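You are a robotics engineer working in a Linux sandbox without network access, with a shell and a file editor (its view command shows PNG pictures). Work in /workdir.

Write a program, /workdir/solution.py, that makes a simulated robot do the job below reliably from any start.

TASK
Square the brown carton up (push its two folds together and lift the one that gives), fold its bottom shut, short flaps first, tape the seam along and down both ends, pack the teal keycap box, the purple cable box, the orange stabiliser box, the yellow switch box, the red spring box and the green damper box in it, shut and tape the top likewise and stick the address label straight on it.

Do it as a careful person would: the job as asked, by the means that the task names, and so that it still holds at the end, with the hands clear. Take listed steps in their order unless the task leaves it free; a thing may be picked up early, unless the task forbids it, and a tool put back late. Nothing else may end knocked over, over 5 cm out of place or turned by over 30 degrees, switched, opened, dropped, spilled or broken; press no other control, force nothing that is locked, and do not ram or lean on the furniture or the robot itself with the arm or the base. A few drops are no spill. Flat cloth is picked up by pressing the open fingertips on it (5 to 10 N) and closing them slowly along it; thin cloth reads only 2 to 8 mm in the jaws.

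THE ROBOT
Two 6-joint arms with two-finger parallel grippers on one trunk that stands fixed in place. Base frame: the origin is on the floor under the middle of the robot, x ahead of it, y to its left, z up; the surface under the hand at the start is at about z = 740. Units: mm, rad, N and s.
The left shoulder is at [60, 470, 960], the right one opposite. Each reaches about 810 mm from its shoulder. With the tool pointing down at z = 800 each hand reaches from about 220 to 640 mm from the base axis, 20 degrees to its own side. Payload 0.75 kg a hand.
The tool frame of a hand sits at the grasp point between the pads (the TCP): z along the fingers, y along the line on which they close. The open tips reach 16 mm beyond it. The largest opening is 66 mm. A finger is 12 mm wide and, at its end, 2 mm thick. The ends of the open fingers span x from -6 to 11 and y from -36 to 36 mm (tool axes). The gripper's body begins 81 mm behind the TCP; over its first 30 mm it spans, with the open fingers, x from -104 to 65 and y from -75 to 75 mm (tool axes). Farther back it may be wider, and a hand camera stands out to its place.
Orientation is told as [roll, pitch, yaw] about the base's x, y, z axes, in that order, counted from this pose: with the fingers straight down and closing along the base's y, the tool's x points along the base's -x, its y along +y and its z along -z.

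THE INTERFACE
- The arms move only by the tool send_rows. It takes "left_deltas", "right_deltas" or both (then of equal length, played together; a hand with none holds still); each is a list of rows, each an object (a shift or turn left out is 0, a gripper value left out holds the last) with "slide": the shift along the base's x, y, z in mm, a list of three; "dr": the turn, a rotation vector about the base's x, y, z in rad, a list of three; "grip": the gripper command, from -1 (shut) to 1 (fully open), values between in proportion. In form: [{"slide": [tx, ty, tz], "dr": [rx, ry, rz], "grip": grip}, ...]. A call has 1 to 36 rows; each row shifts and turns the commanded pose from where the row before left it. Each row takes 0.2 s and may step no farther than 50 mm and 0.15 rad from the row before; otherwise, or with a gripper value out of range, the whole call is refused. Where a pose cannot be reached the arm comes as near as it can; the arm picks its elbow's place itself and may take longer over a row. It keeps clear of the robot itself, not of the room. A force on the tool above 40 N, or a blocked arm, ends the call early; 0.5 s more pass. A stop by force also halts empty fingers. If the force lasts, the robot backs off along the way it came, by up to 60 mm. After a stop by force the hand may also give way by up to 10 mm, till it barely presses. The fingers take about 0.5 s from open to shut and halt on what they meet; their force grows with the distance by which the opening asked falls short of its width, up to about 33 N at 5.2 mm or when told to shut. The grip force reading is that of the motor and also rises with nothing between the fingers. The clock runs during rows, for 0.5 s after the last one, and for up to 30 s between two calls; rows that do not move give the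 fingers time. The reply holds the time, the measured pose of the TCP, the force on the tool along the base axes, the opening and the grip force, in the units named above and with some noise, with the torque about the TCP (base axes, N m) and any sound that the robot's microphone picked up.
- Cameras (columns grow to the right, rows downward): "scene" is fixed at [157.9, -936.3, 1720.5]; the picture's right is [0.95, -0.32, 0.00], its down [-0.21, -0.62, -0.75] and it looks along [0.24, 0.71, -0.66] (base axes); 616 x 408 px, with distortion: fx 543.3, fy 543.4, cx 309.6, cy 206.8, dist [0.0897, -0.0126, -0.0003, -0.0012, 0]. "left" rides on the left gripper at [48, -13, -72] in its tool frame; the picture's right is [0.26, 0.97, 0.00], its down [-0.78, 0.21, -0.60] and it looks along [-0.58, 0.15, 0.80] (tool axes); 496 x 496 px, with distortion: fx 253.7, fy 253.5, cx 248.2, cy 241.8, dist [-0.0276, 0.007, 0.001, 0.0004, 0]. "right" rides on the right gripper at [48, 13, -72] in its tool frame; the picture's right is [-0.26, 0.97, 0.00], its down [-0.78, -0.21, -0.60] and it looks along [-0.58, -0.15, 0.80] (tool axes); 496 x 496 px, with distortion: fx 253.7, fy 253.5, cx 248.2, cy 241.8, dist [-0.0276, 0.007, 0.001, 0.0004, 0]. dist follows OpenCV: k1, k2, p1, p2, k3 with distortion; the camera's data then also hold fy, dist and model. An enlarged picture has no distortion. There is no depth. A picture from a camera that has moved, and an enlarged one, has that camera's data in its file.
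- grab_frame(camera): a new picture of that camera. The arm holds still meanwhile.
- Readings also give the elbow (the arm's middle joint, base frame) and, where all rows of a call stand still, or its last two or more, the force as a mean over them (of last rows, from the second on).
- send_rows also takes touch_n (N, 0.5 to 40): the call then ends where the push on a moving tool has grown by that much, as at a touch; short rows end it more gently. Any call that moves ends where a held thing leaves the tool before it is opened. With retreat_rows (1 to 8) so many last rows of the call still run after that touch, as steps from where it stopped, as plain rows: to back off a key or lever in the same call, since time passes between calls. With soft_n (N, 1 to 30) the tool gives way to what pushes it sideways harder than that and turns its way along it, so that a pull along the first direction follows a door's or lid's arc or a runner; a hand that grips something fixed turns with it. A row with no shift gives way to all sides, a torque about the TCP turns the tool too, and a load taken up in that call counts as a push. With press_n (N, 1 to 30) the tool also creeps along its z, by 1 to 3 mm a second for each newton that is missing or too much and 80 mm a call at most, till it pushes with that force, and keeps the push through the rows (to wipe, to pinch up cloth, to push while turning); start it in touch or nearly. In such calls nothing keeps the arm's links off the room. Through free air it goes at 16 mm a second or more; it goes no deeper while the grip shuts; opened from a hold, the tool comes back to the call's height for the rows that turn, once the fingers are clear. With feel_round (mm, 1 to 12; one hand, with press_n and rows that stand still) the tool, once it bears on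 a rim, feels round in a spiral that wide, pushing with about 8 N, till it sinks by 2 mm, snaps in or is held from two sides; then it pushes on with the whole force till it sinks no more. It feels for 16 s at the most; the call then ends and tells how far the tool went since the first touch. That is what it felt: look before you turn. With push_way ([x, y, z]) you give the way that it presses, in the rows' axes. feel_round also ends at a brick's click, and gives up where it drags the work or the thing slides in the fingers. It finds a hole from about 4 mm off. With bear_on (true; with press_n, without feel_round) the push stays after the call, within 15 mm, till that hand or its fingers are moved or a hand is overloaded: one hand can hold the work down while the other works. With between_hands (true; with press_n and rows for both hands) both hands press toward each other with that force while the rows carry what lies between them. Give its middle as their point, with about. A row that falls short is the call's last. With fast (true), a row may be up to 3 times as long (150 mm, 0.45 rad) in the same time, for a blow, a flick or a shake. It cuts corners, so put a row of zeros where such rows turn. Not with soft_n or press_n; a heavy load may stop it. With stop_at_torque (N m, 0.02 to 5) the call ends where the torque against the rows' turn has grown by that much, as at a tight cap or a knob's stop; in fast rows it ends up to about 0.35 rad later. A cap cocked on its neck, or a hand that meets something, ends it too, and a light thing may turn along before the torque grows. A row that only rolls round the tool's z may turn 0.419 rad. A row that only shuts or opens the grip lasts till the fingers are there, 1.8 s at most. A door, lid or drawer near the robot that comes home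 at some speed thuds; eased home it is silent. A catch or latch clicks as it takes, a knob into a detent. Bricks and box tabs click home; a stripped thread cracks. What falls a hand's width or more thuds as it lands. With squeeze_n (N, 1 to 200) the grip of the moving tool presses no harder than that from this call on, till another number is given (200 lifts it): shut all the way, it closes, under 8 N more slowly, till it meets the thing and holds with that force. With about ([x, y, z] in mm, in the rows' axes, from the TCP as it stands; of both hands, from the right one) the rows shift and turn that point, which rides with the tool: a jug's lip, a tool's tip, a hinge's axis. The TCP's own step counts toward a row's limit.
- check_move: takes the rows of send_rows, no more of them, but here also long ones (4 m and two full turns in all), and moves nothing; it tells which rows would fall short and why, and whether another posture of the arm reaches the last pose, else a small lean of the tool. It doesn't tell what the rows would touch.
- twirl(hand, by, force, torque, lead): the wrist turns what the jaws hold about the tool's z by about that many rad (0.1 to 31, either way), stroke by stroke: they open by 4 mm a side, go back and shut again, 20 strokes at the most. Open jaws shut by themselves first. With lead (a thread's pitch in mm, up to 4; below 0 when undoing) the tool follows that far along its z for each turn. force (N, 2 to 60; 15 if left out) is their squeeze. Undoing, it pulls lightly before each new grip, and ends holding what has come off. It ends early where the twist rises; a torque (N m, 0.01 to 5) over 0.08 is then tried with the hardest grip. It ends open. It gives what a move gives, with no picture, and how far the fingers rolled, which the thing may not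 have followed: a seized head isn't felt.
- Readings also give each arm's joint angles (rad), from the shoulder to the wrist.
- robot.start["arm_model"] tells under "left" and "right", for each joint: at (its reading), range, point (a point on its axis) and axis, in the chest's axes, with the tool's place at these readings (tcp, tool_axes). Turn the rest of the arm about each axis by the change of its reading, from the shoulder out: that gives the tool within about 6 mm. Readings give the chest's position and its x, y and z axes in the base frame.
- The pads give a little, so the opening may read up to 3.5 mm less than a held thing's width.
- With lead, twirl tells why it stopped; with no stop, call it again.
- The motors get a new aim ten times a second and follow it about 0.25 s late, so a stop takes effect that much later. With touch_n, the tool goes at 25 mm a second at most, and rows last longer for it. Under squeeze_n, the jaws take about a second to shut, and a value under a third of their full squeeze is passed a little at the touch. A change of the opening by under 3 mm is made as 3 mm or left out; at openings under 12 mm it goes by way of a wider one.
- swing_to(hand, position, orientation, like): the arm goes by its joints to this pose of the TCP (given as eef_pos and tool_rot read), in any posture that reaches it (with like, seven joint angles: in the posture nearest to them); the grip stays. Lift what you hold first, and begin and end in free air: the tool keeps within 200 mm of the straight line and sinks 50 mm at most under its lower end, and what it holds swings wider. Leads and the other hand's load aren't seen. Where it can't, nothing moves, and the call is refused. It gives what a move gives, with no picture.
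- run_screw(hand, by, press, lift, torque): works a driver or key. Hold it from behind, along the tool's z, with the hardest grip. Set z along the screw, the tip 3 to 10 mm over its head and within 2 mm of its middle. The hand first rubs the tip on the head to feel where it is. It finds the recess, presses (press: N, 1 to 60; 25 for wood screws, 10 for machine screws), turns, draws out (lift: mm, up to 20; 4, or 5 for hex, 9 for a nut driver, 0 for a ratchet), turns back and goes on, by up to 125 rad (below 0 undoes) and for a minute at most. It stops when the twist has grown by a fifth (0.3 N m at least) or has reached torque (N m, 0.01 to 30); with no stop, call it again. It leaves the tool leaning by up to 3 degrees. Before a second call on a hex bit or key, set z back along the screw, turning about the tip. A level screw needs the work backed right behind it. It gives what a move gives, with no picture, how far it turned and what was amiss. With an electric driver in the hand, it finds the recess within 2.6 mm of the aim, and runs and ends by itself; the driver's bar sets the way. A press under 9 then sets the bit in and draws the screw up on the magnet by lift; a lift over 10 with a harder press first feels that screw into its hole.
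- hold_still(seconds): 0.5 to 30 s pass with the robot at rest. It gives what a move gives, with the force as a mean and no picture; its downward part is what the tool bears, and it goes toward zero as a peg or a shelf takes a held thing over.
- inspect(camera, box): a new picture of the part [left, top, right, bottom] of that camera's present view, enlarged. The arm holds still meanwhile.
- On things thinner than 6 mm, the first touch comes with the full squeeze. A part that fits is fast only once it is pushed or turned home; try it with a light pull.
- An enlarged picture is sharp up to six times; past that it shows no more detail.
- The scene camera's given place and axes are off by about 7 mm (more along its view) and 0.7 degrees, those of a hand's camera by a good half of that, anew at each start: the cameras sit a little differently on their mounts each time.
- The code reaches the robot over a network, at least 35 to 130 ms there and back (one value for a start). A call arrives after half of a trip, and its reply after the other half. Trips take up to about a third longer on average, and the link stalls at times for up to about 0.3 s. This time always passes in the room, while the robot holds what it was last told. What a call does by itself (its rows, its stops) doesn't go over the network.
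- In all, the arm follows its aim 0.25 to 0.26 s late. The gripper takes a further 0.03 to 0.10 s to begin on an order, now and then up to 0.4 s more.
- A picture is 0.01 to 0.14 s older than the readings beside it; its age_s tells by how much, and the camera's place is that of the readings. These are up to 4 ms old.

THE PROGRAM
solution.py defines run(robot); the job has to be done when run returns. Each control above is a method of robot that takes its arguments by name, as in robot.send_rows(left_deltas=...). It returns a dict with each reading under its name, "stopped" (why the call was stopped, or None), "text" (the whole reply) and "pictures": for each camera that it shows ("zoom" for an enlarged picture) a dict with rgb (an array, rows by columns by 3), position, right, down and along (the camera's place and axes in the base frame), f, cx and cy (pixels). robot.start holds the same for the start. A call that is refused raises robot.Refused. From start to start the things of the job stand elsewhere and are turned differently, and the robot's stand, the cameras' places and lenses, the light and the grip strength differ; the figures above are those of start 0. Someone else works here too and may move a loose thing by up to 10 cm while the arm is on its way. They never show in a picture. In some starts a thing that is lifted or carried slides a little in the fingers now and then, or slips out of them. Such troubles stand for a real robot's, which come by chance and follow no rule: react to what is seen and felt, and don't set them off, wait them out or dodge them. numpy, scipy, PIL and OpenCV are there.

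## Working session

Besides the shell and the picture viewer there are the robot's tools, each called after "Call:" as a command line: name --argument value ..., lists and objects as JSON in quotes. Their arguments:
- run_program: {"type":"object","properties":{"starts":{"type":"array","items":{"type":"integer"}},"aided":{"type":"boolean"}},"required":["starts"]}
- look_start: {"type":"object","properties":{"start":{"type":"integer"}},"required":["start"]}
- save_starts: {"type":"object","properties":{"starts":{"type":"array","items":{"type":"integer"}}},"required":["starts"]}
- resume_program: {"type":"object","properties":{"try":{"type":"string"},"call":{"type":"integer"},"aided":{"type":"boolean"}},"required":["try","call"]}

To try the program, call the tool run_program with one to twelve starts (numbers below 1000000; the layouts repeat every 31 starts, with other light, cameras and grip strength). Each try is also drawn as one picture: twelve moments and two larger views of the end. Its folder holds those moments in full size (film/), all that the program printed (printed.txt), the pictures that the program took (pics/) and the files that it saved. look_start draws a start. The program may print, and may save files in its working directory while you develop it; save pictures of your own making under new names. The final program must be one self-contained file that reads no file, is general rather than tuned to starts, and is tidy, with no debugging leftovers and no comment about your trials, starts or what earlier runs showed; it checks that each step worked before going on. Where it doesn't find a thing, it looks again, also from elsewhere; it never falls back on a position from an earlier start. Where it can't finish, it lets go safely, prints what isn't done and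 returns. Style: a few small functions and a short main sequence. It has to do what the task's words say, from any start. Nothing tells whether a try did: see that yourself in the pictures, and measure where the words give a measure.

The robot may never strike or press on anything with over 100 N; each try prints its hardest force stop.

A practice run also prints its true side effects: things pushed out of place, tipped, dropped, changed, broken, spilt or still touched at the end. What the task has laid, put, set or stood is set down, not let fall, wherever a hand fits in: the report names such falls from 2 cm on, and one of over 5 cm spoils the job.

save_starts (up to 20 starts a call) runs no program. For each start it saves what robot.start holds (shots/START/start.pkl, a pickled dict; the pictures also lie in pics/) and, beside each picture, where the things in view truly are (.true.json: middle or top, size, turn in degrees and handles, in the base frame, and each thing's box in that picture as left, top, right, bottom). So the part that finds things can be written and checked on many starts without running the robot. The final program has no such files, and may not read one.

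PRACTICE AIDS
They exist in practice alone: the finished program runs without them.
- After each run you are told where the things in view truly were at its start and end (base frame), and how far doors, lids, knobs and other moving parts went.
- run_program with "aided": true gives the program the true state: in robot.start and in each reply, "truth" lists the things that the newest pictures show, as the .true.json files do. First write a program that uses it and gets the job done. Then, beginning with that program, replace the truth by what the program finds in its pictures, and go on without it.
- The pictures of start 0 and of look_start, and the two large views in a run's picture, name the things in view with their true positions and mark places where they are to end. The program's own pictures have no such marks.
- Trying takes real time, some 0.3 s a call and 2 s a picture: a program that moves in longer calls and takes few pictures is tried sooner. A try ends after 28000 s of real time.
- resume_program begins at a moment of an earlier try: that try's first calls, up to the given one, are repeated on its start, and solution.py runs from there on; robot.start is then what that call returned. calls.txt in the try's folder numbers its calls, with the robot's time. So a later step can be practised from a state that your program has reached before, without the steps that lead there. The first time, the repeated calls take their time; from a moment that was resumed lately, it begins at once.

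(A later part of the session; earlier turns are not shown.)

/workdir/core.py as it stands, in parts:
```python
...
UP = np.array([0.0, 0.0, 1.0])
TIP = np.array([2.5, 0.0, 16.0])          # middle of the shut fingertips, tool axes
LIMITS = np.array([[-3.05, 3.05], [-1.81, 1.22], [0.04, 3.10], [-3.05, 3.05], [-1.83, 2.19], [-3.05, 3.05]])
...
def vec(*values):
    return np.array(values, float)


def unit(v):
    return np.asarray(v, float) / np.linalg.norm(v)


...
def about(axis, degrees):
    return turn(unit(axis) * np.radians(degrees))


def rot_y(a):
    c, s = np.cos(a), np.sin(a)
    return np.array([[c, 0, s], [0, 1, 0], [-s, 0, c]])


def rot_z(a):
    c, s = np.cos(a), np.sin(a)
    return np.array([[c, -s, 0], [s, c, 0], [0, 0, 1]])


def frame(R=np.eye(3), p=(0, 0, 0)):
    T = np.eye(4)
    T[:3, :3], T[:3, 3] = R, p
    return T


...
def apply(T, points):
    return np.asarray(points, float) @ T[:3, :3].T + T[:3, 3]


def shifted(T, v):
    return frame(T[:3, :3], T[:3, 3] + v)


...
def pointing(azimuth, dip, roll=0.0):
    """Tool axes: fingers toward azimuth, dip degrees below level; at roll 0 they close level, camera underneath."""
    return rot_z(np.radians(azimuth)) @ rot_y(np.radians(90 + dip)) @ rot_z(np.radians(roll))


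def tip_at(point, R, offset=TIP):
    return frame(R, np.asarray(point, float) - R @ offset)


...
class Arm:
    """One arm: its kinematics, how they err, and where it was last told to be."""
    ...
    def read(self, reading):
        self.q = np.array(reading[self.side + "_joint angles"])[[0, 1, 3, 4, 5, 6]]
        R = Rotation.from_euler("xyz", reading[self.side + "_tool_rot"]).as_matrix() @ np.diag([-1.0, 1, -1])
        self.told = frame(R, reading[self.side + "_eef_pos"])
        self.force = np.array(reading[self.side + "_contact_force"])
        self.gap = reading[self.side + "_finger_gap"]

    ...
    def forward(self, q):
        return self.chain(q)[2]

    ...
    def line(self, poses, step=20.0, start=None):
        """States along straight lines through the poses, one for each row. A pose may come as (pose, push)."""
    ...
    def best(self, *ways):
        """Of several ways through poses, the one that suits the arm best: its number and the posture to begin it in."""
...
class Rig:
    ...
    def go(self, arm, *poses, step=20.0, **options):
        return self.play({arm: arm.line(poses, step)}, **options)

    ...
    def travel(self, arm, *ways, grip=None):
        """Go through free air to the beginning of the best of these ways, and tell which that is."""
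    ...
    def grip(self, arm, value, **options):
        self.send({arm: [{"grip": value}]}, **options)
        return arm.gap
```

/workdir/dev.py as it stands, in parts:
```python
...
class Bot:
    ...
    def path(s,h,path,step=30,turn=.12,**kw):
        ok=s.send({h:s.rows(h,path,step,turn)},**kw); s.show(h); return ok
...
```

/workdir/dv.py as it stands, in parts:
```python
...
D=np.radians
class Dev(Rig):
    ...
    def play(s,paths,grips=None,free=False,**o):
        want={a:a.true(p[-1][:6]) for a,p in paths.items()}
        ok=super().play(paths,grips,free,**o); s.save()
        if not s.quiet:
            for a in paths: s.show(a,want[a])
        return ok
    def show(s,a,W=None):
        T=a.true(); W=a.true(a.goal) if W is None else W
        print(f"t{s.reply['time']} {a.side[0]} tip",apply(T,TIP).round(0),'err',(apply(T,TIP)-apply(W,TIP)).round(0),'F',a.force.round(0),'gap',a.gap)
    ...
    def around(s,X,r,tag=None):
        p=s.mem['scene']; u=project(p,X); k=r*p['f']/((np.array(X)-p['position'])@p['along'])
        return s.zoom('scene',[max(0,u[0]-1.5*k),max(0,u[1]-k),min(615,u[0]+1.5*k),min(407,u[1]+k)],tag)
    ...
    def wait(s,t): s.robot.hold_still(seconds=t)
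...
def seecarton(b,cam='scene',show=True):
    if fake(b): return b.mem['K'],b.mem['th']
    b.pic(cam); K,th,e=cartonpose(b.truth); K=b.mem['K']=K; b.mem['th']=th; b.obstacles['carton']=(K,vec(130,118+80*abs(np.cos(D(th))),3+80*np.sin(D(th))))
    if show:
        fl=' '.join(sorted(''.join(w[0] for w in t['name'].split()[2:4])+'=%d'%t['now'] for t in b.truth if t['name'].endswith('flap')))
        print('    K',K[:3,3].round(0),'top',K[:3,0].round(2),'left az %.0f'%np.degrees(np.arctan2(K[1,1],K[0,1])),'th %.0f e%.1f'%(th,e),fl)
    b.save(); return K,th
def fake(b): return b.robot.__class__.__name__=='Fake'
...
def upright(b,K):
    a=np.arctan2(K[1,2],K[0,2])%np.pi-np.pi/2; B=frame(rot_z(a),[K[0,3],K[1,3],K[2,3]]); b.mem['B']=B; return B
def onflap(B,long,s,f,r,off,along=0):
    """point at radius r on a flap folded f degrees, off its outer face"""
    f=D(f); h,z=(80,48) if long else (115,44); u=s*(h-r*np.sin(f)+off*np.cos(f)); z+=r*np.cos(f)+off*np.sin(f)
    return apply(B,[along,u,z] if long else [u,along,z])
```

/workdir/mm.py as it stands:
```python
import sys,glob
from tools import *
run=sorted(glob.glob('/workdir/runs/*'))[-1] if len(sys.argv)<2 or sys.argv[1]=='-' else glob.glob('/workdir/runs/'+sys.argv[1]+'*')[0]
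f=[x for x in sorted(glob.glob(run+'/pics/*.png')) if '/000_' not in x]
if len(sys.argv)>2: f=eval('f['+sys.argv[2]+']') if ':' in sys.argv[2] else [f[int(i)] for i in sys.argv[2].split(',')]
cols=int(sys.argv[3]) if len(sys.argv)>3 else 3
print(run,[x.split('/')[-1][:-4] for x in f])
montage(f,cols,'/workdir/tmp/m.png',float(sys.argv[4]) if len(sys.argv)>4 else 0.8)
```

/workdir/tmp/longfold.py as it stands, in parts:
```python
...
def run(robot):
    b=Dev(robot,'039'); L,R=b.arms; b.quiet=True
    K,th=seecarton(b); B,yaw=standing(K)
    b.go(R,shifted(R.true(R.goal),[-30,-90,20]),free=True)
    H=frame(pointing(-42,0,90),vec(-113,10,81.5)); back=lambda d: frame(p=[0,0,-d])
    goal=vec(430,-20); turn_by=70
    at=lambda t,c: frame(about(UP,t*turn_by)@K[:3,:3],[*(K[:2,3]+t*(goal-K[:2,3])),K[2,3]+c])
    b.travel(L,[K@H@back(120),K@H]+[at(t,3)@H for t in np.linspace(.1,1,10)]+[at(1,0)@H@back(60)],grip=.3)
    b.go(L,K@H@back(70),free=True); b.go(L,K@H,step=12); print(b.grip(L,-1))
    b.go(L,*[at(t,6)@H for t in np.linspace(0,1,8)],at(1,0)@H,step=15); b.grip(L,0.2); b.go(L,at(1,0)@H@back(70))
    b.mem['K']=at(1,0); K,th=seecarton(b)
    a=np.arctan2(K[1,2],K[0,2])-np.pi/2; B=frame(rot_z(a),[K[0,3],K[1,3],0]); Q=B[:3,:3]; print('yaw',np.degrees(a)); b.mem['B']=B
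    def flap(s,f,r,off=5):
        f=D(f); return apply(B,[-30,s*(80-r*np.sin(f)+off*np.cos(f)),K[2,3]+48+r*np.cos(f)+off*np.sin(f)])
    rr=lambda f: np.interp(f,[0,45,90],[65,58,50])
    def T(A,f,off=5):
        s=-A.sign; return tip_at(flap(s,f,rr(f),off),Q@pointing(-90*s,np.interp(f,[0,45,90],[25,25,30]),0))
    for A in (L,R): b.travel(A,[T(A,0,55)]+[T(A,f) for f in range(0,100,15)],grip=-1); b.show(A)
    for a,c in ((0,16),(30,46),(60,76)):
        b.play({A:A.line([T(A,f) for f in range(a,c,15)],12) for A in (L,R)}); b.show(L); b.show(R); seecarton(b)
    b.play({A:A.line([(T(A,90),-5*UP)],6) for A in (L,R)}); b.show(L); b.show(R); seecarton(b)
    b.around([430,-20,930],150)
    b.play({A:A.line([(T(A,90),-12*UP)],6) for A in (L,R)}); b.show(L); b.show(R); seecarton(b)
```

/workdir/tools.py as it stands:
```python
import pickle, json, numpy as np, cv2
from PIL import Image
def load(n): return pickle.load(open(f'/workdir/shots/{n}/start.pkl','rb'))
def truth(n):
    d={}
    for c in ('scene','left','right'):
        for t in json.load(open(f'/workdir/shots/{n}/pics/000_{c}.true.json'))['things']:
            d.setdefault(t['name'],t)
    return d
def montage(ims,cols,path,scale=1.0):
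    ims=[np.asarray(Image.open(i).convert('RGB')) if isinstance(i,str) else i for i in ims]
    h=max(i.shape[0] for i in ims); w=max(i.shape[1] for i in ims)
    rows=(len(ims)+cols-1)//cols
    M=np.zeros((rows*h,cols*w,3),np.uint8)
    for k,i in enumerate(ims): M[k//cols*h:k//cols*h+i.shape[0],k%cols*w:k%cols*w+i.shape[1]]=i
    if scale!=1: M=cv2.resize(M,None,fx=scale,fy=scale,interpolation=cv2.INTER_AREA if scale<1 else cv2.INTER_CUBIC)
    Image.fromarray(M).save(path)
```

View /workdir/tmp/m.png

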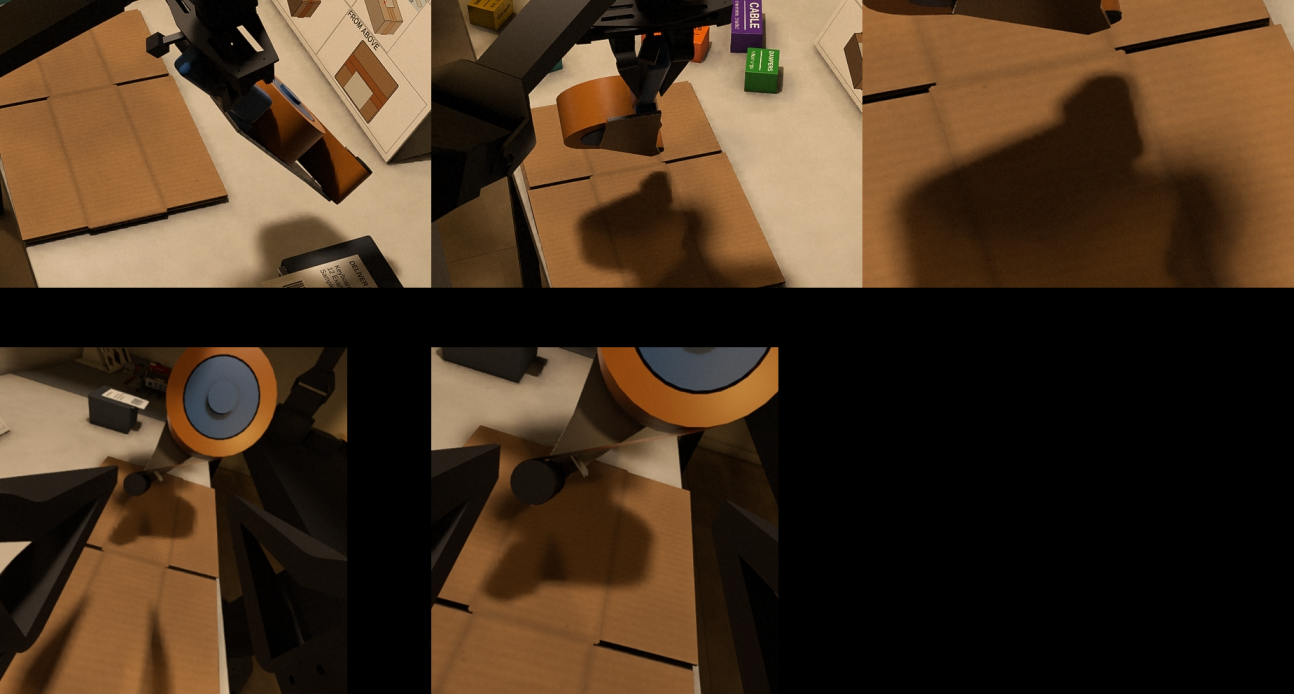

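```bash
cd /workdir; ls runs/003_start0/pics runs/004_start0/pics runs/005_start0/pics runs/006_start0/pics | head -80; cat runs/003_start0/solution.py | head -30
```

```text
runs/003_start0/pics:
000_left.json
000_left.png
000_right.json
000_right.png
000_scene.json
000_scene.png
001_zoom.json
001_zoom.png
002_zoom.json
002_zoom.png
003_zoom.json
003_zoom.png

runs/004_start0/pics:
000_left.json
000_left.png
000_right.json
000_right.png
000_scene.json
000_scene.png
002_right.json
002_right.png
003_zoom.json
003_zoom.png
004_zoom.json
004_zoom.png
005_zoom.json
005_zoom.png
006_zoom.json
006_zoom.png
008_right.json
008_right.png
010_scene.json
010_scene.png
012_right.json
012_right.png
014_right.json
014_right.png
017_right.json
017_right.png
018_zoom.json
018_zoom.png
019_zoom.json
019_zoom.png

runs/005_start0/pics:
000_left.json
000_left.png
000_right.json
000_right.png
000_scene.json
000_scene.png
002_zoom.json
002_zoom.png
004_zoom.json
004_zoom.png
007_zoom.json
007_zoom.png
009_zoom.json
009_zoom.png
015_zoom.json
015_zoom.png
016_zoom.json
016_zoom.png

runs/006_start0/pics:
000_left.json
000_left.png
000_right.json
000_right.png
000_scene.json
000_scene.png
005_zoom.json
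005_zoom.png
006_zoom.json
006_zoom.png
010_zoom.json
010_zoom.png
012_zoom.json
import os, sys, time
def run(robot):
    print(os.getcwd(), os.listdir('.'))
    print([m for m in dir(robot) if not m.startswith('_')])
    t=time.time()
    r=robot.inspect(camera='scene', box=[380,80,540,280])
    print(time.time()-t, r['text'])
    print({k:(v if k!='rgb' else v.shape) for k,v in r['pictures']['zoom'].items()})
    r=robot.inspect(camera='scene', box=[290,270,480,400])
    r=robot.inspect(camera='scene', box=[230,170,400,320])
    t=time.time()
    r=robot.send_rows(right_deltas=[{'slide':[0,-40,0]}]*3)
    print(time.time()-t, r['text'], list(r['pictures']), list(r))
    print(r.get('truth'))
```

```bash
cd /workdir; python3 mm.py 004 0: 4 0.75
```

```text
/workdir/runs/004_start0 ['002_right', '003_zoom', '004_zoom', '005_zoom', '006_zoom', '008_right', '010_scene', '012_right', '014_right', '017_right', '018_zoom', '019_zoom']
```

View /workdir/tmp/m.png

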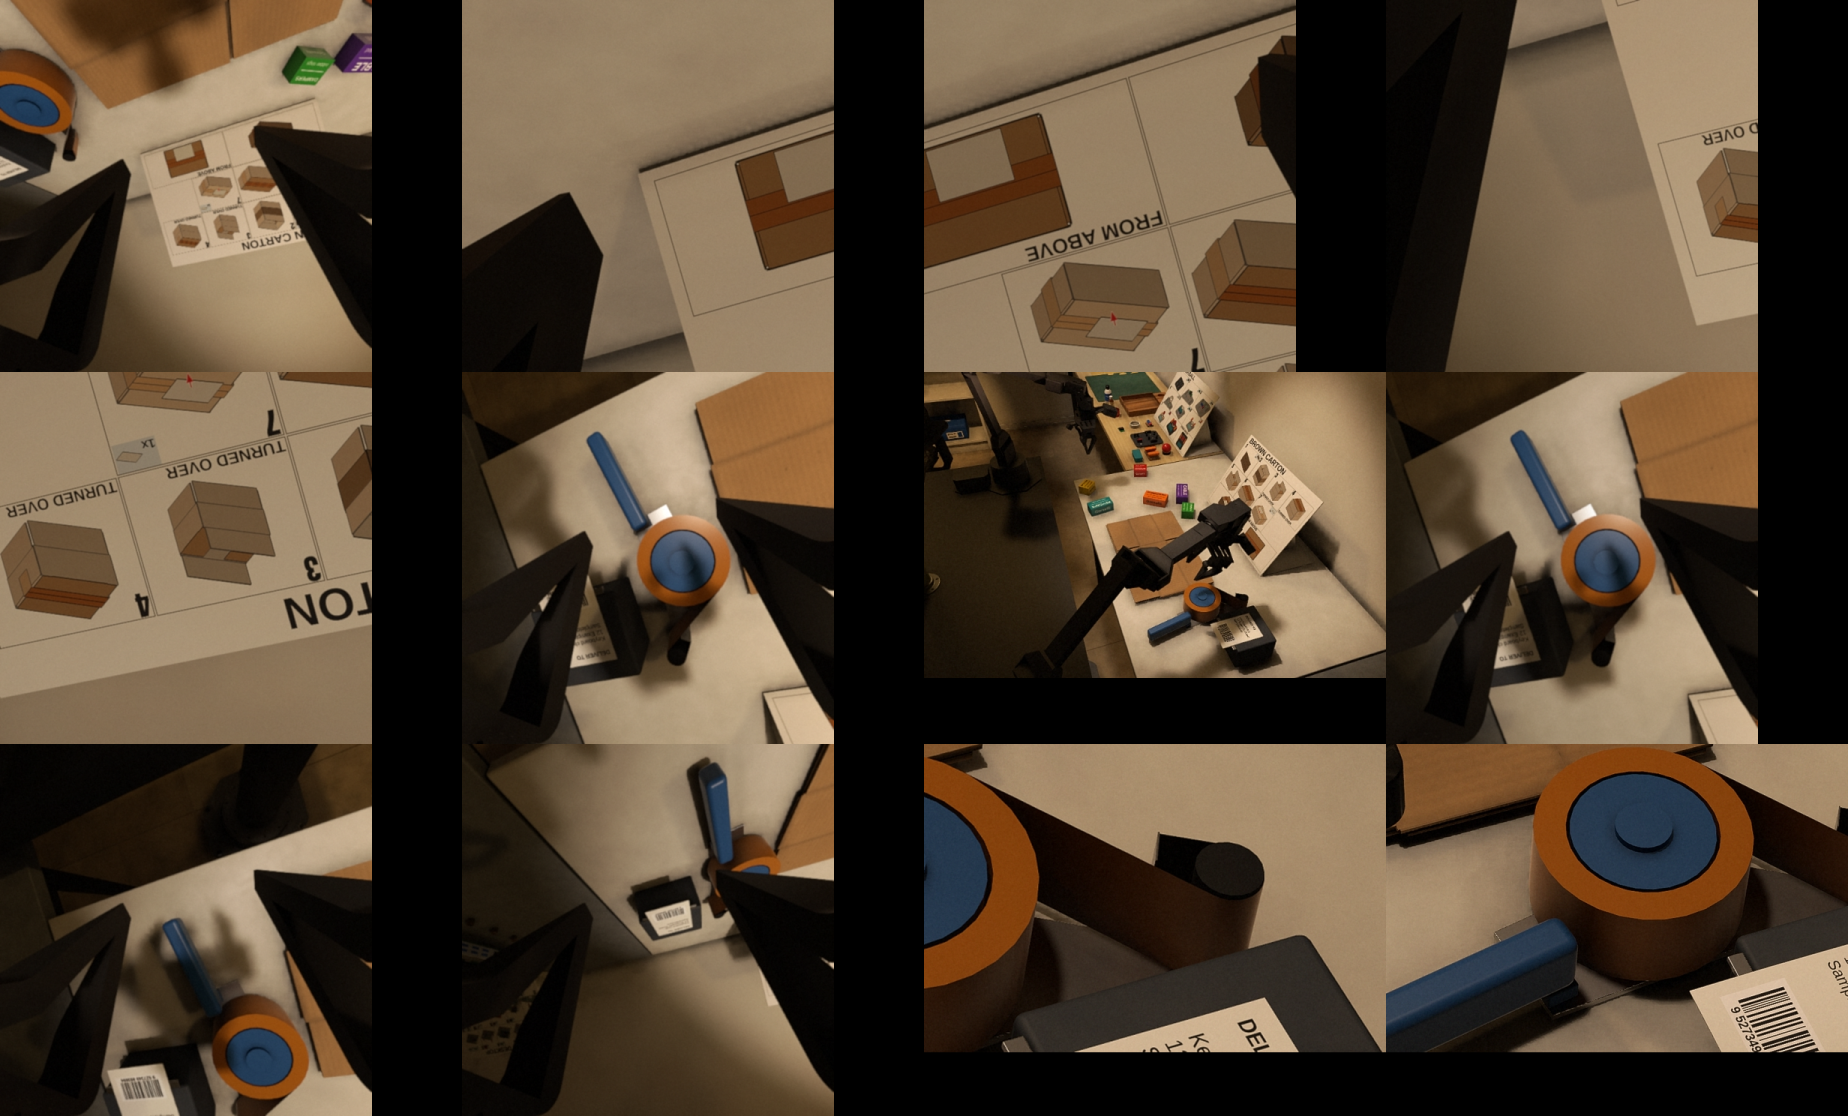

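```bash
cd /workdir; cp solution.py tmp/close1.py; cat >> dv.py <<'EOF'
def _box(lo,hi,d=12):
    g=np.stack(np.meshgrid(*[np.linspace(a,b,max(2,int((b-a)/d)+1)) for a,b in zip(lo,hi)],indexing='ij'),-1).reshape(-1,3)
    return g[((g==lo)|(g==hi)).any(1)]
BODY=np.r_[_box((-28,-78,-110),(28,78,-81)),_box((-30,-35,-200),(30,35,-110)),_box((-104,-30,-140),(-30,30,-81)),_box((30,-25,-95),(65,25,-68))]
def fingers(gap=0):
    return np.array([[x*(6+.22*(16-z))+2.5,s*(gap/2+t*(2+.25*(16-z))),z] for z in np.linspace(16,-75,14) for x in (-1,0,1) for s in (-1,1) for t in (0,1)])
def apart(TL,TR,gl=0,gr=0):
    from scipy.spatial import cKDTree
    return cKDTree(apply(TL,np.r_[BODY,fingers(gl)])).query(apply(TR,np.r_[BODY,fingers(gr)]))[0].min()
def flapgap(B,pts,long,s,f):
    """distance of points from a flap"""
    o=onflap(B,long,s,f,0,1.5); u=unit(onflap(B,long,s,f,1,1.5)-o); w=B[:3,0 if long else 1]; n=np.cross(u,w); d=pts-o
    return np.linalg.norm([np.maximum(abs(d@u-41)-41,0),np.maximum(abs(d@w)-(115 if long else 78),0),d@n],axis=0).min()
EOF
cat > tmp/des1.py <<'EOF'
import sys; sys.path.insert(0,'/workdir')
from dv import *
import tools, itertools
st=tools.load(0); L,R=Arm('left',st),Arm('right',st)
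B=frame(about(UP,-30),[430,-10,869]); Q=B[:3,:3]
fs=list(range(0,170,15))
def way(A,az,dip,roll,al):
    s=A.sign
    return [tip_at(onflap(B,0,s,f,np.interp(f,[0,45,90],[62,55,40]),6,al),Q@pointing(az,np.interp(f,[0,90,165],[dip-15,dip-5,dip]),roll)) for f in fs]
res={}
for A in (L,R):
    out=[]
    for az,dip,roll,al in itertools.product(range(-90,31,30) if A is L else range(30,151,30),(60,70,80),range(-150,181,30),(-30,0,30)):
        W=way(A,az,dip,roll,al)
        try: n,q=A.best(W)
        except Failed: continue
        P=np.array([q]+[s[:6] for s in A.line(W,25,np.r_[q,0,0,0])]); slack=np.minimum(P-LIMITS[:,0],LIMITS[:,1]-P).min()
        g=[min(flapgap(B,apply(T,np.r_[BODY,fingers()]),1,s,lf) for T in W for s in (-1,1)) for lf in (0,-22)]
        own=min(flapgap(B,apply(T,np.r_[BODY,fingers()[fingers()[:,2]<-15]]),0,A.sign,f) for T,f in zip(W,fs))
        out.append((g[0],g[1],own,np.degrees(slack),np.degrees(abs(P[:,4]).min()),az,dip,roll,al))
    res[A]=out
    print(A.side,len(out))
    for o in sorted([o for o in out if o[3]>12 and o[4]>15 and o[2]>2],key=lambda o:-o[0])[:8]: print(np.round(o))
    for o in sorted([o for o in out if o[3]>12 and o[4]>15 and o[2]>2],key=lambda o:-o[1])[:8]: print('  ',np.round(o))
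EOF
time python3 tmp/des1.py
```

```text
left 534
[  6.   0.   3.  42.  54.   0.  80. -90.  30.]
[  6.   0.   3.  36.  59.   0.  80.  90. -30.]
[  5.   6.   3.  37.  59.   0.  80. -90. -30.]
[ 5.  6.  3. 42. 55.  0. 80. 90. 30.]
[  4.  14.   3.  19.  51. -30.  80. 150.   0.]
[   4.   14.    3.   28.   67.   30.   80. -150.    0.]
[  4.  14.   3.  40.  51. -30.  80. -30.   0.]
[ 4. 14.  3. 35. 68. 30. 80. 30.  0.]
   [ 3. 24.  3. 39. 57.  0. 80.  0.  0.]
   [  3.  24.   3.  25.  56.   0.  80. 180.   0.]
   [  2.  21.   2.  34.  64. -90.  70.  30. -30.]
   [  0.  18.   2.  34.  65. -90.  70. -30. -30.]
   [  0.  17.   2.  34.  69. -90.  80.   0.   0.]
   [   0.   16.    2.   31.   71.  -90.   80. -120.  -30.]
   [  1.  15.   3.  36.  59. -60.  80. -60. -30.]
   [  1.  15.   3.  13.  58. -60.  80. 120. -30.]
right 370
[  3.   0.   6.  25.  63.  60.  80. -30. -30.]
[ 2. 21.  2. 17. 58. 90. 70. 30. 30.]
[  1.   2.   3.  22.  76. 120.  80. 120. -30.]
[ 1. 14.  2. 18. 54. 60. 70.  0. 30.]
[  1.   8.   3.  18.  54.  60.  70. -30.  30.]
[  1.   2.   2.  25.  65.  90.  80.   0. -30.]
[ 1.  0.  4. 13. 80. 30. 80. 90.  0.]
[  1.   0.   2.  13.  69.  90.  80. 180.   0.]
   [ 2. 21.  2. 17. 58. 90. 70. 30. 30.]
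   [  0.  18.   2.  18.  58.  90.  70. -30.  30.]
   [ 0. 17.  2. 19. 62. 30. 60.  0. 30.]
   [ 0. 17.  4. 19. 61. 30. 60. 30. 30.]
   [ 0. 17.  4. 19. 54. 60. 70. 60. 30.]
   [  0.  17.   6.  15.  68.  60.  80. -30.   0.]
   [   0.   17.    4.   19.   54.   60.   70. -120.   30.]
   [ 0. 17.  2. 15. 71. 90. 80.  0.  0.]
real	0m23.729s
user	0m23.422s
sys	0m0.134s
```

```bash
cd /workdir; cat > solution.py <<'EOF'
import sys; sys.path.insert(0,'/workdir')
from dv import *
back=lambda d: frame(p=[0,0,-d])
def run(robot):
    b=Dev(robot,'033'); L,R=b.arms; b.quiet=True; R.point=TIP
    def both(f,step=12,**o):
        P={A:A.line(f(A),step) for A in (L,R)}
        if fake(b): print('apart',min(apart(L.forward(P[L][int(t*(len(P[L])-1))][:6]),R.forward(P[R][int(t*(len(P[R])-1))][:6])) for t in np.linspace(0,1,15)).round())
        return b.play(P,**o)
    b.mem['K']=frame(about(UP,-4),[438,55,824]); K,th=seecarton(b)
    b.go(R,tip_at([330,-250,960],pointing(60,60,90)),step=30,free=True)
    h=80; yaw0=np.arctan2(K[1,0],K[0,0]); goal=vec(430,-10)
    def at(t,c):
        f=t*np.pi/2; return frame(rot_z(yaw0+t*t*(D(60)-yaw0))@rot_y(f),[*(K[:2,3]+t*(goal-K[:2,3])),740+c+130*np.sin(f)+(h+3)*np.cos(f)])
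    H=frame(pointing(-42,0,90),vec(-113,10,h+1.5))
    b.travel(L,[shifted(K@H@back(75),[0,40,60]),K@H@back(70),K@H]+[at(t,15)@H for t in np.linspace(.1,1,10)]+[at(1,0)@H@back(60)],grip=.5)
    b.go(L,K@H@back(70),free=True); b.go(L,K@H,step=12); print(b.grip(L,-1))
    b.go(L,*[at(t,12)@H for t in np.linspace(.1,1,10)],step=15); b.go(L,at(1,0)@H,step=6)
    b.grip(L,0.2); b.go(L,at(1,0)@H@back(70)); b.mem['K']=at(1,0); K,th=seecarton(b); B=upright(b,K); Q=B[:3,:3]
    def S(A,f,off=-3,up=0):
        s=-A.sign; return tip_at(onflap(B,1,s,f,55,off)+up*UP,Q@pointing(-75*s if s>0 else 90,np.interp(-f,[0,90],[55,75]),-90*s))
    for A in (L,R): b.travel(A,[S(A,0,-30,70),S(A,0,-30)]+[S(A,f) for f in range(0,-70,-15)],grip=-1)
    both(lambda A:[S(A,0,-30)]+[S(A,f) for f in (0,-20,-40,-66)]); seecarton(b)
    both(lambda A:[S(A,-30,-3,0),S(A,-10,-15,70)],20); K,th=seecarton(b); B=upright(b,K); Q=B[:3,:3]
    def T(A,f,off=6,up=0):
        s=A.sign; az,dip,roll=(75,75,15) if s>0 else (0,80,0)
        return tip_at(onflap(B,0,s,f,np.interp(f,[0,45,90],[62,55,40]),off,10)+up*UP,Q@pointing(az,np.interp(f,[0,90,165],[dip-15,dip-8,dip]),roll))
    for A in (L,R): b.travel(A,[T(A,0,35,70),T(A,0,35)]+[T(A,f) for f in range(0,170,15)],grip=-1)
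    both(lambda A:[T(A,0,35)]+[T(A,f) for f in range(0,91,15)]); b.show(L); b.show(R); seecarton(b)
    both(lambda A:[T(A,f) for f in range(105,176,14)]); b.show(L); b.show(R); seecarton(b); b.around([430,-10,930],150); b.wait(4)
    both(lambda A:[T(A,f) for f in (135,110,90)]+[T(A,75,6,130)],20); K,th=seecarton(b); B=upright(b,K); Q=B[:3,:3]; b.obstacles['carton']=(K,vec(130,118,115))
    def G(A,f,off=6,r=58,up=0):
        s=-A.sign; return tip_at(onflap(B,1,s,f,r,off,-20)+up*UP,Q@pointing(-70 if s>0 else 100,np.interp(f,[-30,30,90],[20,25,30]),0))
    for A in (L,R): b.travel(A,[G(A,-25,50,58,30)]+[G(A,f) for f in range(-30,100,15)],grip=-1)
    both(lambda A:[G(A,f) for f in range(-25,16,10)]); b.show(L); b.show(R); seecarton(b)
    both(lambda A:[G(A,f) for f in (25,35,50,65,80)]+[(G(A,90,4,55),-6*UP)],10); b.show(L); b.show(R); seecarton(b)
    b.around([430,-10,930],120)
EOF
python3 dry.py | tail -23
```

```text
resumed at 71.8 1000000000.0
0
apart 77.0
apart 117.0
apart 2.0
t120.1 l tip [370.  36. 920.] err [0. 0. 0.] F [ 0. -0.  0.] gap 0
t120.1 r tip [500. -39. 920.] err [0. 0. 0.] F [-1.  1. -0.] gap 0
apart 2.0
t122.2 l tip [344.  51. 875.] err [0. 0. 0.] F [ 0. -0.  0.] gap 0
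t122.2 r tip [526. -54. 875.] err [0. 0. 0.] F [-1.  1. -0.] gap 0
last unreachable [ 496.  -41. 1077.] [] [44. 43. 27.  0. 86. 14.]Traceback (most recent call last):
  File "/workdir/dry.py", line 38, in <module>
    os.chdir('/workdir/tmp'); runpy.run_path('/workdir/solution.py')['run'](f); print('dry ok',f.t)
                              ~~~~~~~~~~~~~~~~~~~~~~~~~~~~~~~~~~~~~~~~~~~~~^^^
  File "/workdir/solution.py", line 31, in run
    both(lambda A:[T(A,f) for f in (135,110,90)]+[T(A,75,6,130)],20); K,th=seecarton(b); B=upright(b,K); Q=B[:3,:3]; b.obstacles['carton']=(K,vec(130,118,115))
    ~~~~^^^^^^^^^^^^^^^^^^^^^^^^^^^^^^^^^^^^^^^^^^^^^^^^^^^^^^^^^^^^
  File "/workdir/solution.py", line 7, in both
    P={A:A.line(f(A),step) for A in (L,R)}
         ~~~~~~^^^^^^^^^^^
  File "/workdir/core.py", line 200, in line
    raise Failed(f"the {self.side} arm cannot reach {np.round(T[:3, 3])}")
core.Failed: the right arm cannot reach [ 496.  -41. 1077.]
```

```bash
cd /workdir; cat > tmp/des1.py <<'EOF'
import sys; sys.path.insert(0,'/workdir')
from dv import *
import tools, itertools
st=tools.load(0); L,R=Arm('left',st),Arm('right',st)
B=frame(about(UP,-30),[430,-20,869]); Q=B[:3,:3]
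fs=list(range(0,170,15))
def way(A,az,dip,roll,al):
    s=A.sign
    W=[tip_at(onflap(B,0,s,f,np.interp(f,[0,45,90],[62,55,40]),6,al),Q@pointing(az,np.interp(f,[0,90,165],[dip-20,dip-8,dip]),roll)) for f in fs]
    return [shifted(W[0],Q@[35*s,0,50])]+W
res={}
for A in (L,R):
    out=[]
    for az,dip,roll,al in itertools.product(range(-120,31,30) if A is L else range(30,151,30),(55,65,75),range(-150,181,30),(-20,0,20)):
        W=way(A,az,dip,roll,al)
        try: n,q=A.best(W)
        except Failed: continue
        P=np.array([q]+[s[:6] for s in A.line(W,25,np.r_[q,0,0,0])]); slack=np.minimum(P-LIMITS[:,0],LIMITS[:,1]-P).min()
        g=min(flapgap(B,apply(T,np.r_[BODY,fingers()]),1,s,-24) for T in W for s in (-1,1))
        own=min(flapgap(B,apply(T,np.r_[BODY,fingers()[fingers()[:,2]<-25]]),0,A.sign,f) for T,f in zip(W[1:],fs))
        if slack>.25 and g>12 and own>1 and abs(P[:,4]).min()>.3: out.append((g,own,np.degrees(slack),az,dip,roll,al,W))
    res[A]=out; print(A.side,len(out))
pairs=[]
for l in res[L]:
    for r in res[R]:
        if abs(l[6]-r[6])<=20: pairs.append((min(apart(l[-1][i],r[-1][i]) for i in (3,5,7)),l[:-1],r[:-1]))
for p in sorted(pairs,key=lambda p:-min(p[0]/1.5,p[1][0],p[2][0],p[1][2],p[2][2],5*p[1][1],5*p[2][1]))[:14]: print(round(p[0]),np.round(p[1]),np.round(p[2]))
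EOF
time python3 tmp/des1.py
```

```text
left 93
right 21
44 [ 26.   4.  29.   0.  75. 180.   0.] [ 17.   3.  17.  90.  75. -30.  20.]
45 [ 26.   4.  29.   0.  75. 180.   0.] [21.  4. 17. 90. 75. 30. 20.]
38 [16.  4. 43.  0. 75. 90. 20.] [ 17.   3.  17.  90.  75. -30.  20.]
36 [16.  4. 43.  0. 75. 90. 20.] [21.  4. 17. 90. 75. 30. 20.]
33 [26.  4. 41.  0. 75.  0.  0.] [16.  5. 18. 60. 75. 60. 20.]
39 [16.  4. 43.  0. 75. 90. 20.] [16.  5. 18. 60. 75. 60. 20.]
42 [ 26.   4.  29.   0.  75. 180.   0.] [16.  5. 18. 60. 75. 60. 20.]
30 [16.  4. 43.  0. 75. 90. 20.] [16.  5. 18. 60. 75. 30. 20.]
42 [ 26.   4.  29.   0.  75. 180.   0.] [16.  5. 18. 60. 75. 30. 20.]
37 [18.  3. 47.  0. 65. 90. 20.] [ 16.  10.  20.  30.  75. -30.   0.]
51 [18.  3. 47.  0. 65. 90. 20.] [16.  5. 18. 60. 75. 30. 20.]
60 [18.  3. 47.  0. 65. 90. 20.] [16.  5. 18. 60. 75. 60. 20.]
59 [18.  3. 47.  0. 65. 90. 20.] [ 17.   3.  17.  90.  75. -30.  20.]
57 [18.  3. 47.  0. 65. 90. 20.] [21.  4. 17. 90. 75. 30. 20.]
real	0m26.376s
user	0m26.244s
sys	0m0.041s
```

```bash
cd /workdir; python3 - <<'EOF'
s=open('solution.py').read()
s=s.replace("(75,75,15) if s>0 else (0,80,0)","(90,75,30) if s>0 else (0,75,180)").replace("off,10)+up*UP","off,15 if s>0 else 5)+up*UP").replace("[dip-15,dip-8,dip]","[dip-20,dip-8,dip]")
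s=s.replace("T(A,0,35,70),T(A,0,35)]","T(A,0,40,40),T(A,0,35)]").replace("[T(A,75,6,130)]","[T(A,45,25,0),T(A,0,40,40)]").replace("goal=vec(430,-10)","goal=vec(430,-20)")
open('solution.py','w').write(s)
EOF
python3 dry.py | tail -23
```

```text
resumed at 71.8 1000000000.0
0
apart 77.0
apart 117.0
apart 45.0
t125.4 l tip [368.  22. 920.] err [0. 0. 0.] F [ 0. -0.  0.] gap 0
t125.4 r tip [502. -45. 920.] err [0. 0. 0.] F [-1.  1. -0.] gap 0
apart 42.0
t127.5 l tip [341.  37. 875.] err [0. 0. 0.] F [ 0. -0.  0.] gap 0
t127.5 r tip [529. -60. 875.] err [0. 0. 0.] F [-1.  1. -0.] gap 0
apart 42.0
apart 136.0
t145.3 l tip [448.  51. 976.] err [0. 0. 0.] F [ 0. -0.  0.] gap 0
t145.3 r tip [377. -71. 976.] err [0. 0. 0.] F [-1.  1. -0.] gap 0
apart 41.0
t148.6 l tip [425.  12. 922.] err [0. 0. 0.] F [ 0. -0.  0.] gap 0
t148.6 r tip [400. -32. 922.] err [0. 0. 0.] F [-1.  1. -0.] gap 0
dry ok 148.6
last unreachable [ 410.   23. 1043.] [array([ 57.,  12.,  97., -46.,  21.,  -3.]), array([ 57.,  12.,  97., 134., -21., 177.])] [  58.   10.  102.  118.  -17. -170.]
```

Call:
resume_program --try "033_start0" --call 55 --aided true

```text
start 0: the program ran to its end; ended at 174 s after 37 calls; force stops 0; side effects: none; picture: runs/045_start0/film.png
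truly, at the start (base frame, mm): brown carton middle [476.0, 90.0, 742.0], turned -90.0 degrees; teal keycap box middle [350.0, 297.0, 758.0], turned -171.0 degrees; brown carton inside top [434.0, 90.0, 823.0], turned -90.0 degrees; purple cable box middle [675.0, 276.0, 758.0], turned -111.0 degrees; orange stabiliser box middle [565.0, 276.0, 758.0], turned -35.0 degrees; yellow switch box middle [327.0, 436.0, 758.0], turned 48.0 degrees; red spring box middle [566.0, 486.0, 758.0], turned 163.0 degrees; green damper box middle [657.0, 169.0, 758.0], turned -115.0 degrees; address label middle [561.0, -400.0, 815.0], turned -90.0 degrees; brown carton back bottom flap middle [387.0, -70.0, 751.0], turned to 0.0 degrees (shut 90.0, open 0.0); brown carton front bottom flap middle [387.0, 90.0, 742.0], turned to 0.0 degrees (shut 90.0, open 0.0); brown carton left bottom flap middle [391.0, 125.0, 748.0], turned to 0.0 degrees (shut 90.0, open 0.0); brown carton right bottom flap middle [391.0, -105.0, 745.0], turned to -0.0 degrees (shut 90.0, open 0.0); brown carton back wall middle [476.0, -70.0, 751.0], turned to 178.0 degrees (shut 90.0, open 0.0); brown carton left wall middle [476.0, 125.0, 748.0], turned to 2.0 degrees (shut 90.0, open 0.0); brown carton right wall middle [476.0, -105.0, 745.0], turned to 2.0 degrees (shut 90.0, open 0.0)
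truly, at the end (base frame, mm): brown carton middle [352.0, 29.0, 749.0], turned 88.0 degrees; teal keycap box middle [350.0, 297.0, 758.0], turned -171.0 degrees; purple cable box middle [675.0, 276.0, 758.0], turned -111.0 degrees; orange stabiliser box middle [565.0, 276.0, 758.0], turned -35.0 degrees; yellow switch box middle [327.0, 436.0, 758.0], turned 48.0 degrees; red spring box middle [566.0, 486.0, 758.0], turned 163.0 degrees; green damper box middle [657.0, 169.0, 758.0], turned -115.0 degrees; address label middle [561.0, -400.0, 815.0], turned -90.0 degrees; brown carton back wall middle [334.0, 74.0, 906.0], turned to 106.1 degrees (shut 90.0, open 0.0); brown carton back bottom flap middle [417.0, 71.0, 931.0], turned to -21.2 degrees (shut 90.0, open 0.0); brown carton back top flap middle [246.0, 76.0, 894.0], turned to 1.0 degrees (shut 90.0, open 0.0); brown carton left wall middle [339.0, -65.0, 828.0], turned to 73.9 degrees (shut 90.0, open 0.0); brown carton left bottom flap middle [423.0, -68.0, 838.0], turned to -0.5 degrees (shut 90.0, open 0.0); brown carton left top flap middle [255.0, -63.0, 818.0], turned to -0.4 degrees (shut 90.0, open 0.0); brown carton front bottom flap middle [439.0, 27.0, 749.0], turned to -16.5 degrees (shut 90.0, open 0.0); brown carton front top flap middle [263.0, 32.0, 740.0], turned to 1.6 degrees (shut 90.0, open 0.0)
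truly, parts that move: brown carton back bottom flap turns from 90 (shut) to 0 (open) degrees: 0 at the start, -49.2 to 0 on the way, -21.2 at the end; brown carton front bottom flap turns from 90 (shut) to 0 (open) degrees: 0 at the start, -51 to 0.1 on the way, -16.5 at the end; brown carton left bottom flap turns from 90 (shut) to 0 (open) degrees: 0 at the start, -0.5 to 13.1 on the way, -0.5 at the end; brown carton right bottom flap turns from 90 (shut) to 0 (open) degrees: -0 at the start, -0 to 17 on the way, 11.2 at the end; brown carton back wall turns from 90 (shut) to 0 (open) degrees: 178 at the start, 88.1 to 178 on the way, 106.1 at the end; brown carton left wall turns from 90 (shut) to 0 (open) degrees: 2 at the start, 2 to 91.9 on the way, 73.9 at the end; brown carton right wall turns from 90 (shut) to 0 (open) degrees: 2 at the start, 2 to 91.9 on the way, 73.9 at the end; brown carton right top flap turns from 90 (shut) to 0 (open) degrees: -0 at the start, -4.5 to 0.1 on the way, 0.1 at the end
resumed at 71.8 82.6
    K [438.  55. 824.] top [ 1.   -0.06  0.  ] left az 86 th 92 e0.5 bb=0 bt=0 rb=0 rt=0
2.4
    K [439. -19. 869.] top [ 0. -0. -1.] left az 151 th 89 e0.6 bb=-1 fb=0 lb=0 rb=0
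    K [439. -19. 869.] top [-0. -0. -1.] left az 151 th 89 e0.8 bb=-49 bt=0 fb=-51 ft=1 lb=0 rb=0
    K [441. -17. 869.] top [-0. -0. -1.] left az 151 th 88 e0.5 bb=-22 fb=-23 ft=1 lb=0 rb=0
t143.1 l tip [377.  23. 928.] err [-1. -1.  9.] F [-6.  8.  5.] gap 0.0
t143.1 r tip [518. -43. 922.] err [ 4. -4.  3.] F [-10. -11.  -0.] gap 0.0
    K [397. -28. 869.] top [ 0. -0. -1.] left az 174 th 40 e0.6 bb=-37 fb=-22 lb=9 rb=17 rt=0
t145.5 l tip [373.  35. 919.] err [22. -4. 46.] F [19. -8. 20.] gap 0.0
t145.5 r tip [537. -44. 904.] err [-3. 11. 31.] F [-15.  -8.  13.] gap 0.0
    K [397. -15. 869.] top [ 0.   -0.01 -1.  ] left az 176 th 40 e0.6 bb=-41 fb=-22 lb=13 rb=7 rt=-4
    K [357.  -6. 942.] top [-0.05  0.05 -1.  ] left az 178 th 73 e0.5 bb=-43 fb=-22 lb=0 rb=12
t170.2 l tip [ 339.   66. 1044.] err [-1.  1. -4.] F [-4.  6. -1.] gap 0.0
t170.2 r tip [ 334.  -76. 1047.] err [-0. -0. -1.] F [-4. -4. -0.] gap 0.0
    K [343.  51. 828.] top [-0.99  0.03 -0.12] left az -92 th 74 e0.6 bb=-21 bt=1 lb=0 lt=0 rb=11
t173.8 l tip [338.  22. 987.] err [ 0.  2. -7.] F [1. 0. 1.] gap 0.0
t173.8 r tip [334. -32. 987.] err [-2. -2. -7.] F [-1. -1.  2.] gap 0.0
    K [343.  51. 828.] top [-0.99  0.03 -0.12] left az -92 th 74 e0.6 bb=-21 bt=1 lb=0 lt=0 rb=11
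```

```bash
cd /workdir; python3 mm.py - 0: 3 0.9
```

```text
/workdir/runs/045_start0 ['073_scene', '074_scene', '088_scene', '093_scene', '095_scene', '102_scene', '104_scene', '105_zoom', '109_scene', '115_scene', '117_scene', '118_zoom']
```

View /workdir/tmp/m.png

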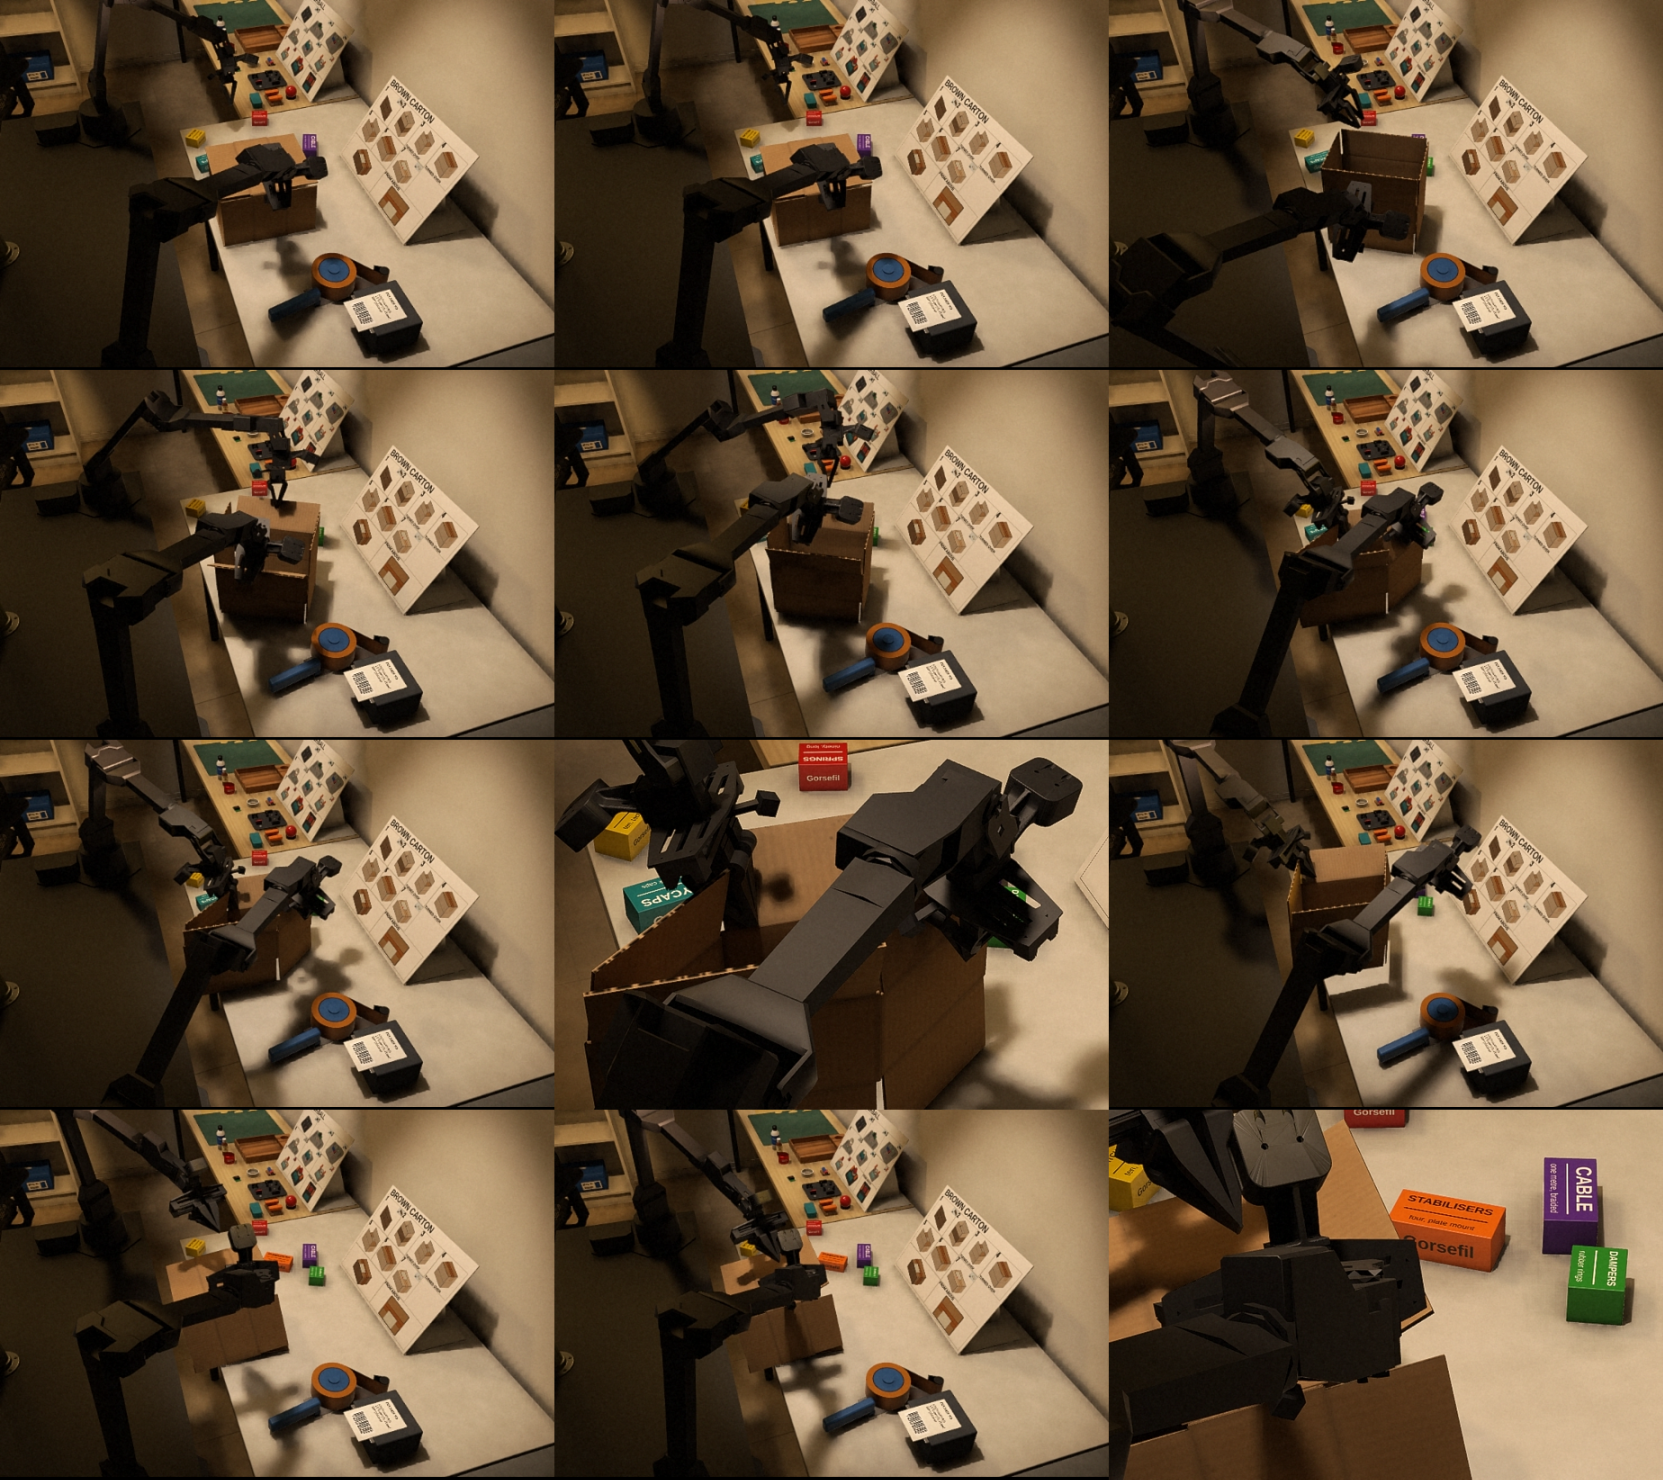

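```bash
cd /workdir; cp solution.py tmp/close2.py; sed -n 70,82p runs/045_start0/calls.txt; cat > solution.py <<'EOF'
import sys; sys.path.insert(0,'/workdir')
from dv import *
def run(robot):
    b=Dev(robot,'045'); L,R=b.arms; b.quiet=True
    both=lambda f,step=12,**o: b.play({A:A.line(f(A),step) for A in (L,R)},**o)
    B=b.mem['B']; Q=B[:3,:3]; seecarton(b)
    def T(A,f,off=6,up=0):
        s=A.sign; az,dip,roll=(90,75,30) if s>0 else (0,75,180)
        return tip_at(onflap(B,0,s,f,np.interp(f,[0,45,90],[62,55,40]),off,15 if s>0 else 5)+up*UP,Q@pointing(az,np.interp(f,[0,90,165],[dip-20,dip-8,dip]),roll))
    both(lambda A:[T(A,0,35)]); b.show(L); b.show(R); seecarton(b); b.around([430,-20,960],150)
    for f in (0,8,16,24,32,45):
        both(lambda A:[T(A,f)]); b.show(L); b.show(R); seecarton(b)
        if f in (0,16,32): b.around([430,-20,960],150)
EOF
```

```text
70 122.4 s send_rows
71 122.5 s grab_frame
72 125.0 s send_rows
73 125.1 s grab_frame
74 133.1 s send_rows
75 135.5 s send_rows
76 138.5 s send_rows
77 143.1 s send_rows
78 143.2 s grab_frame
79 145.5 s send_rows
80 145.6 s grab_frame
81 145.8 s inspect
82 150.4 s hold_still
```

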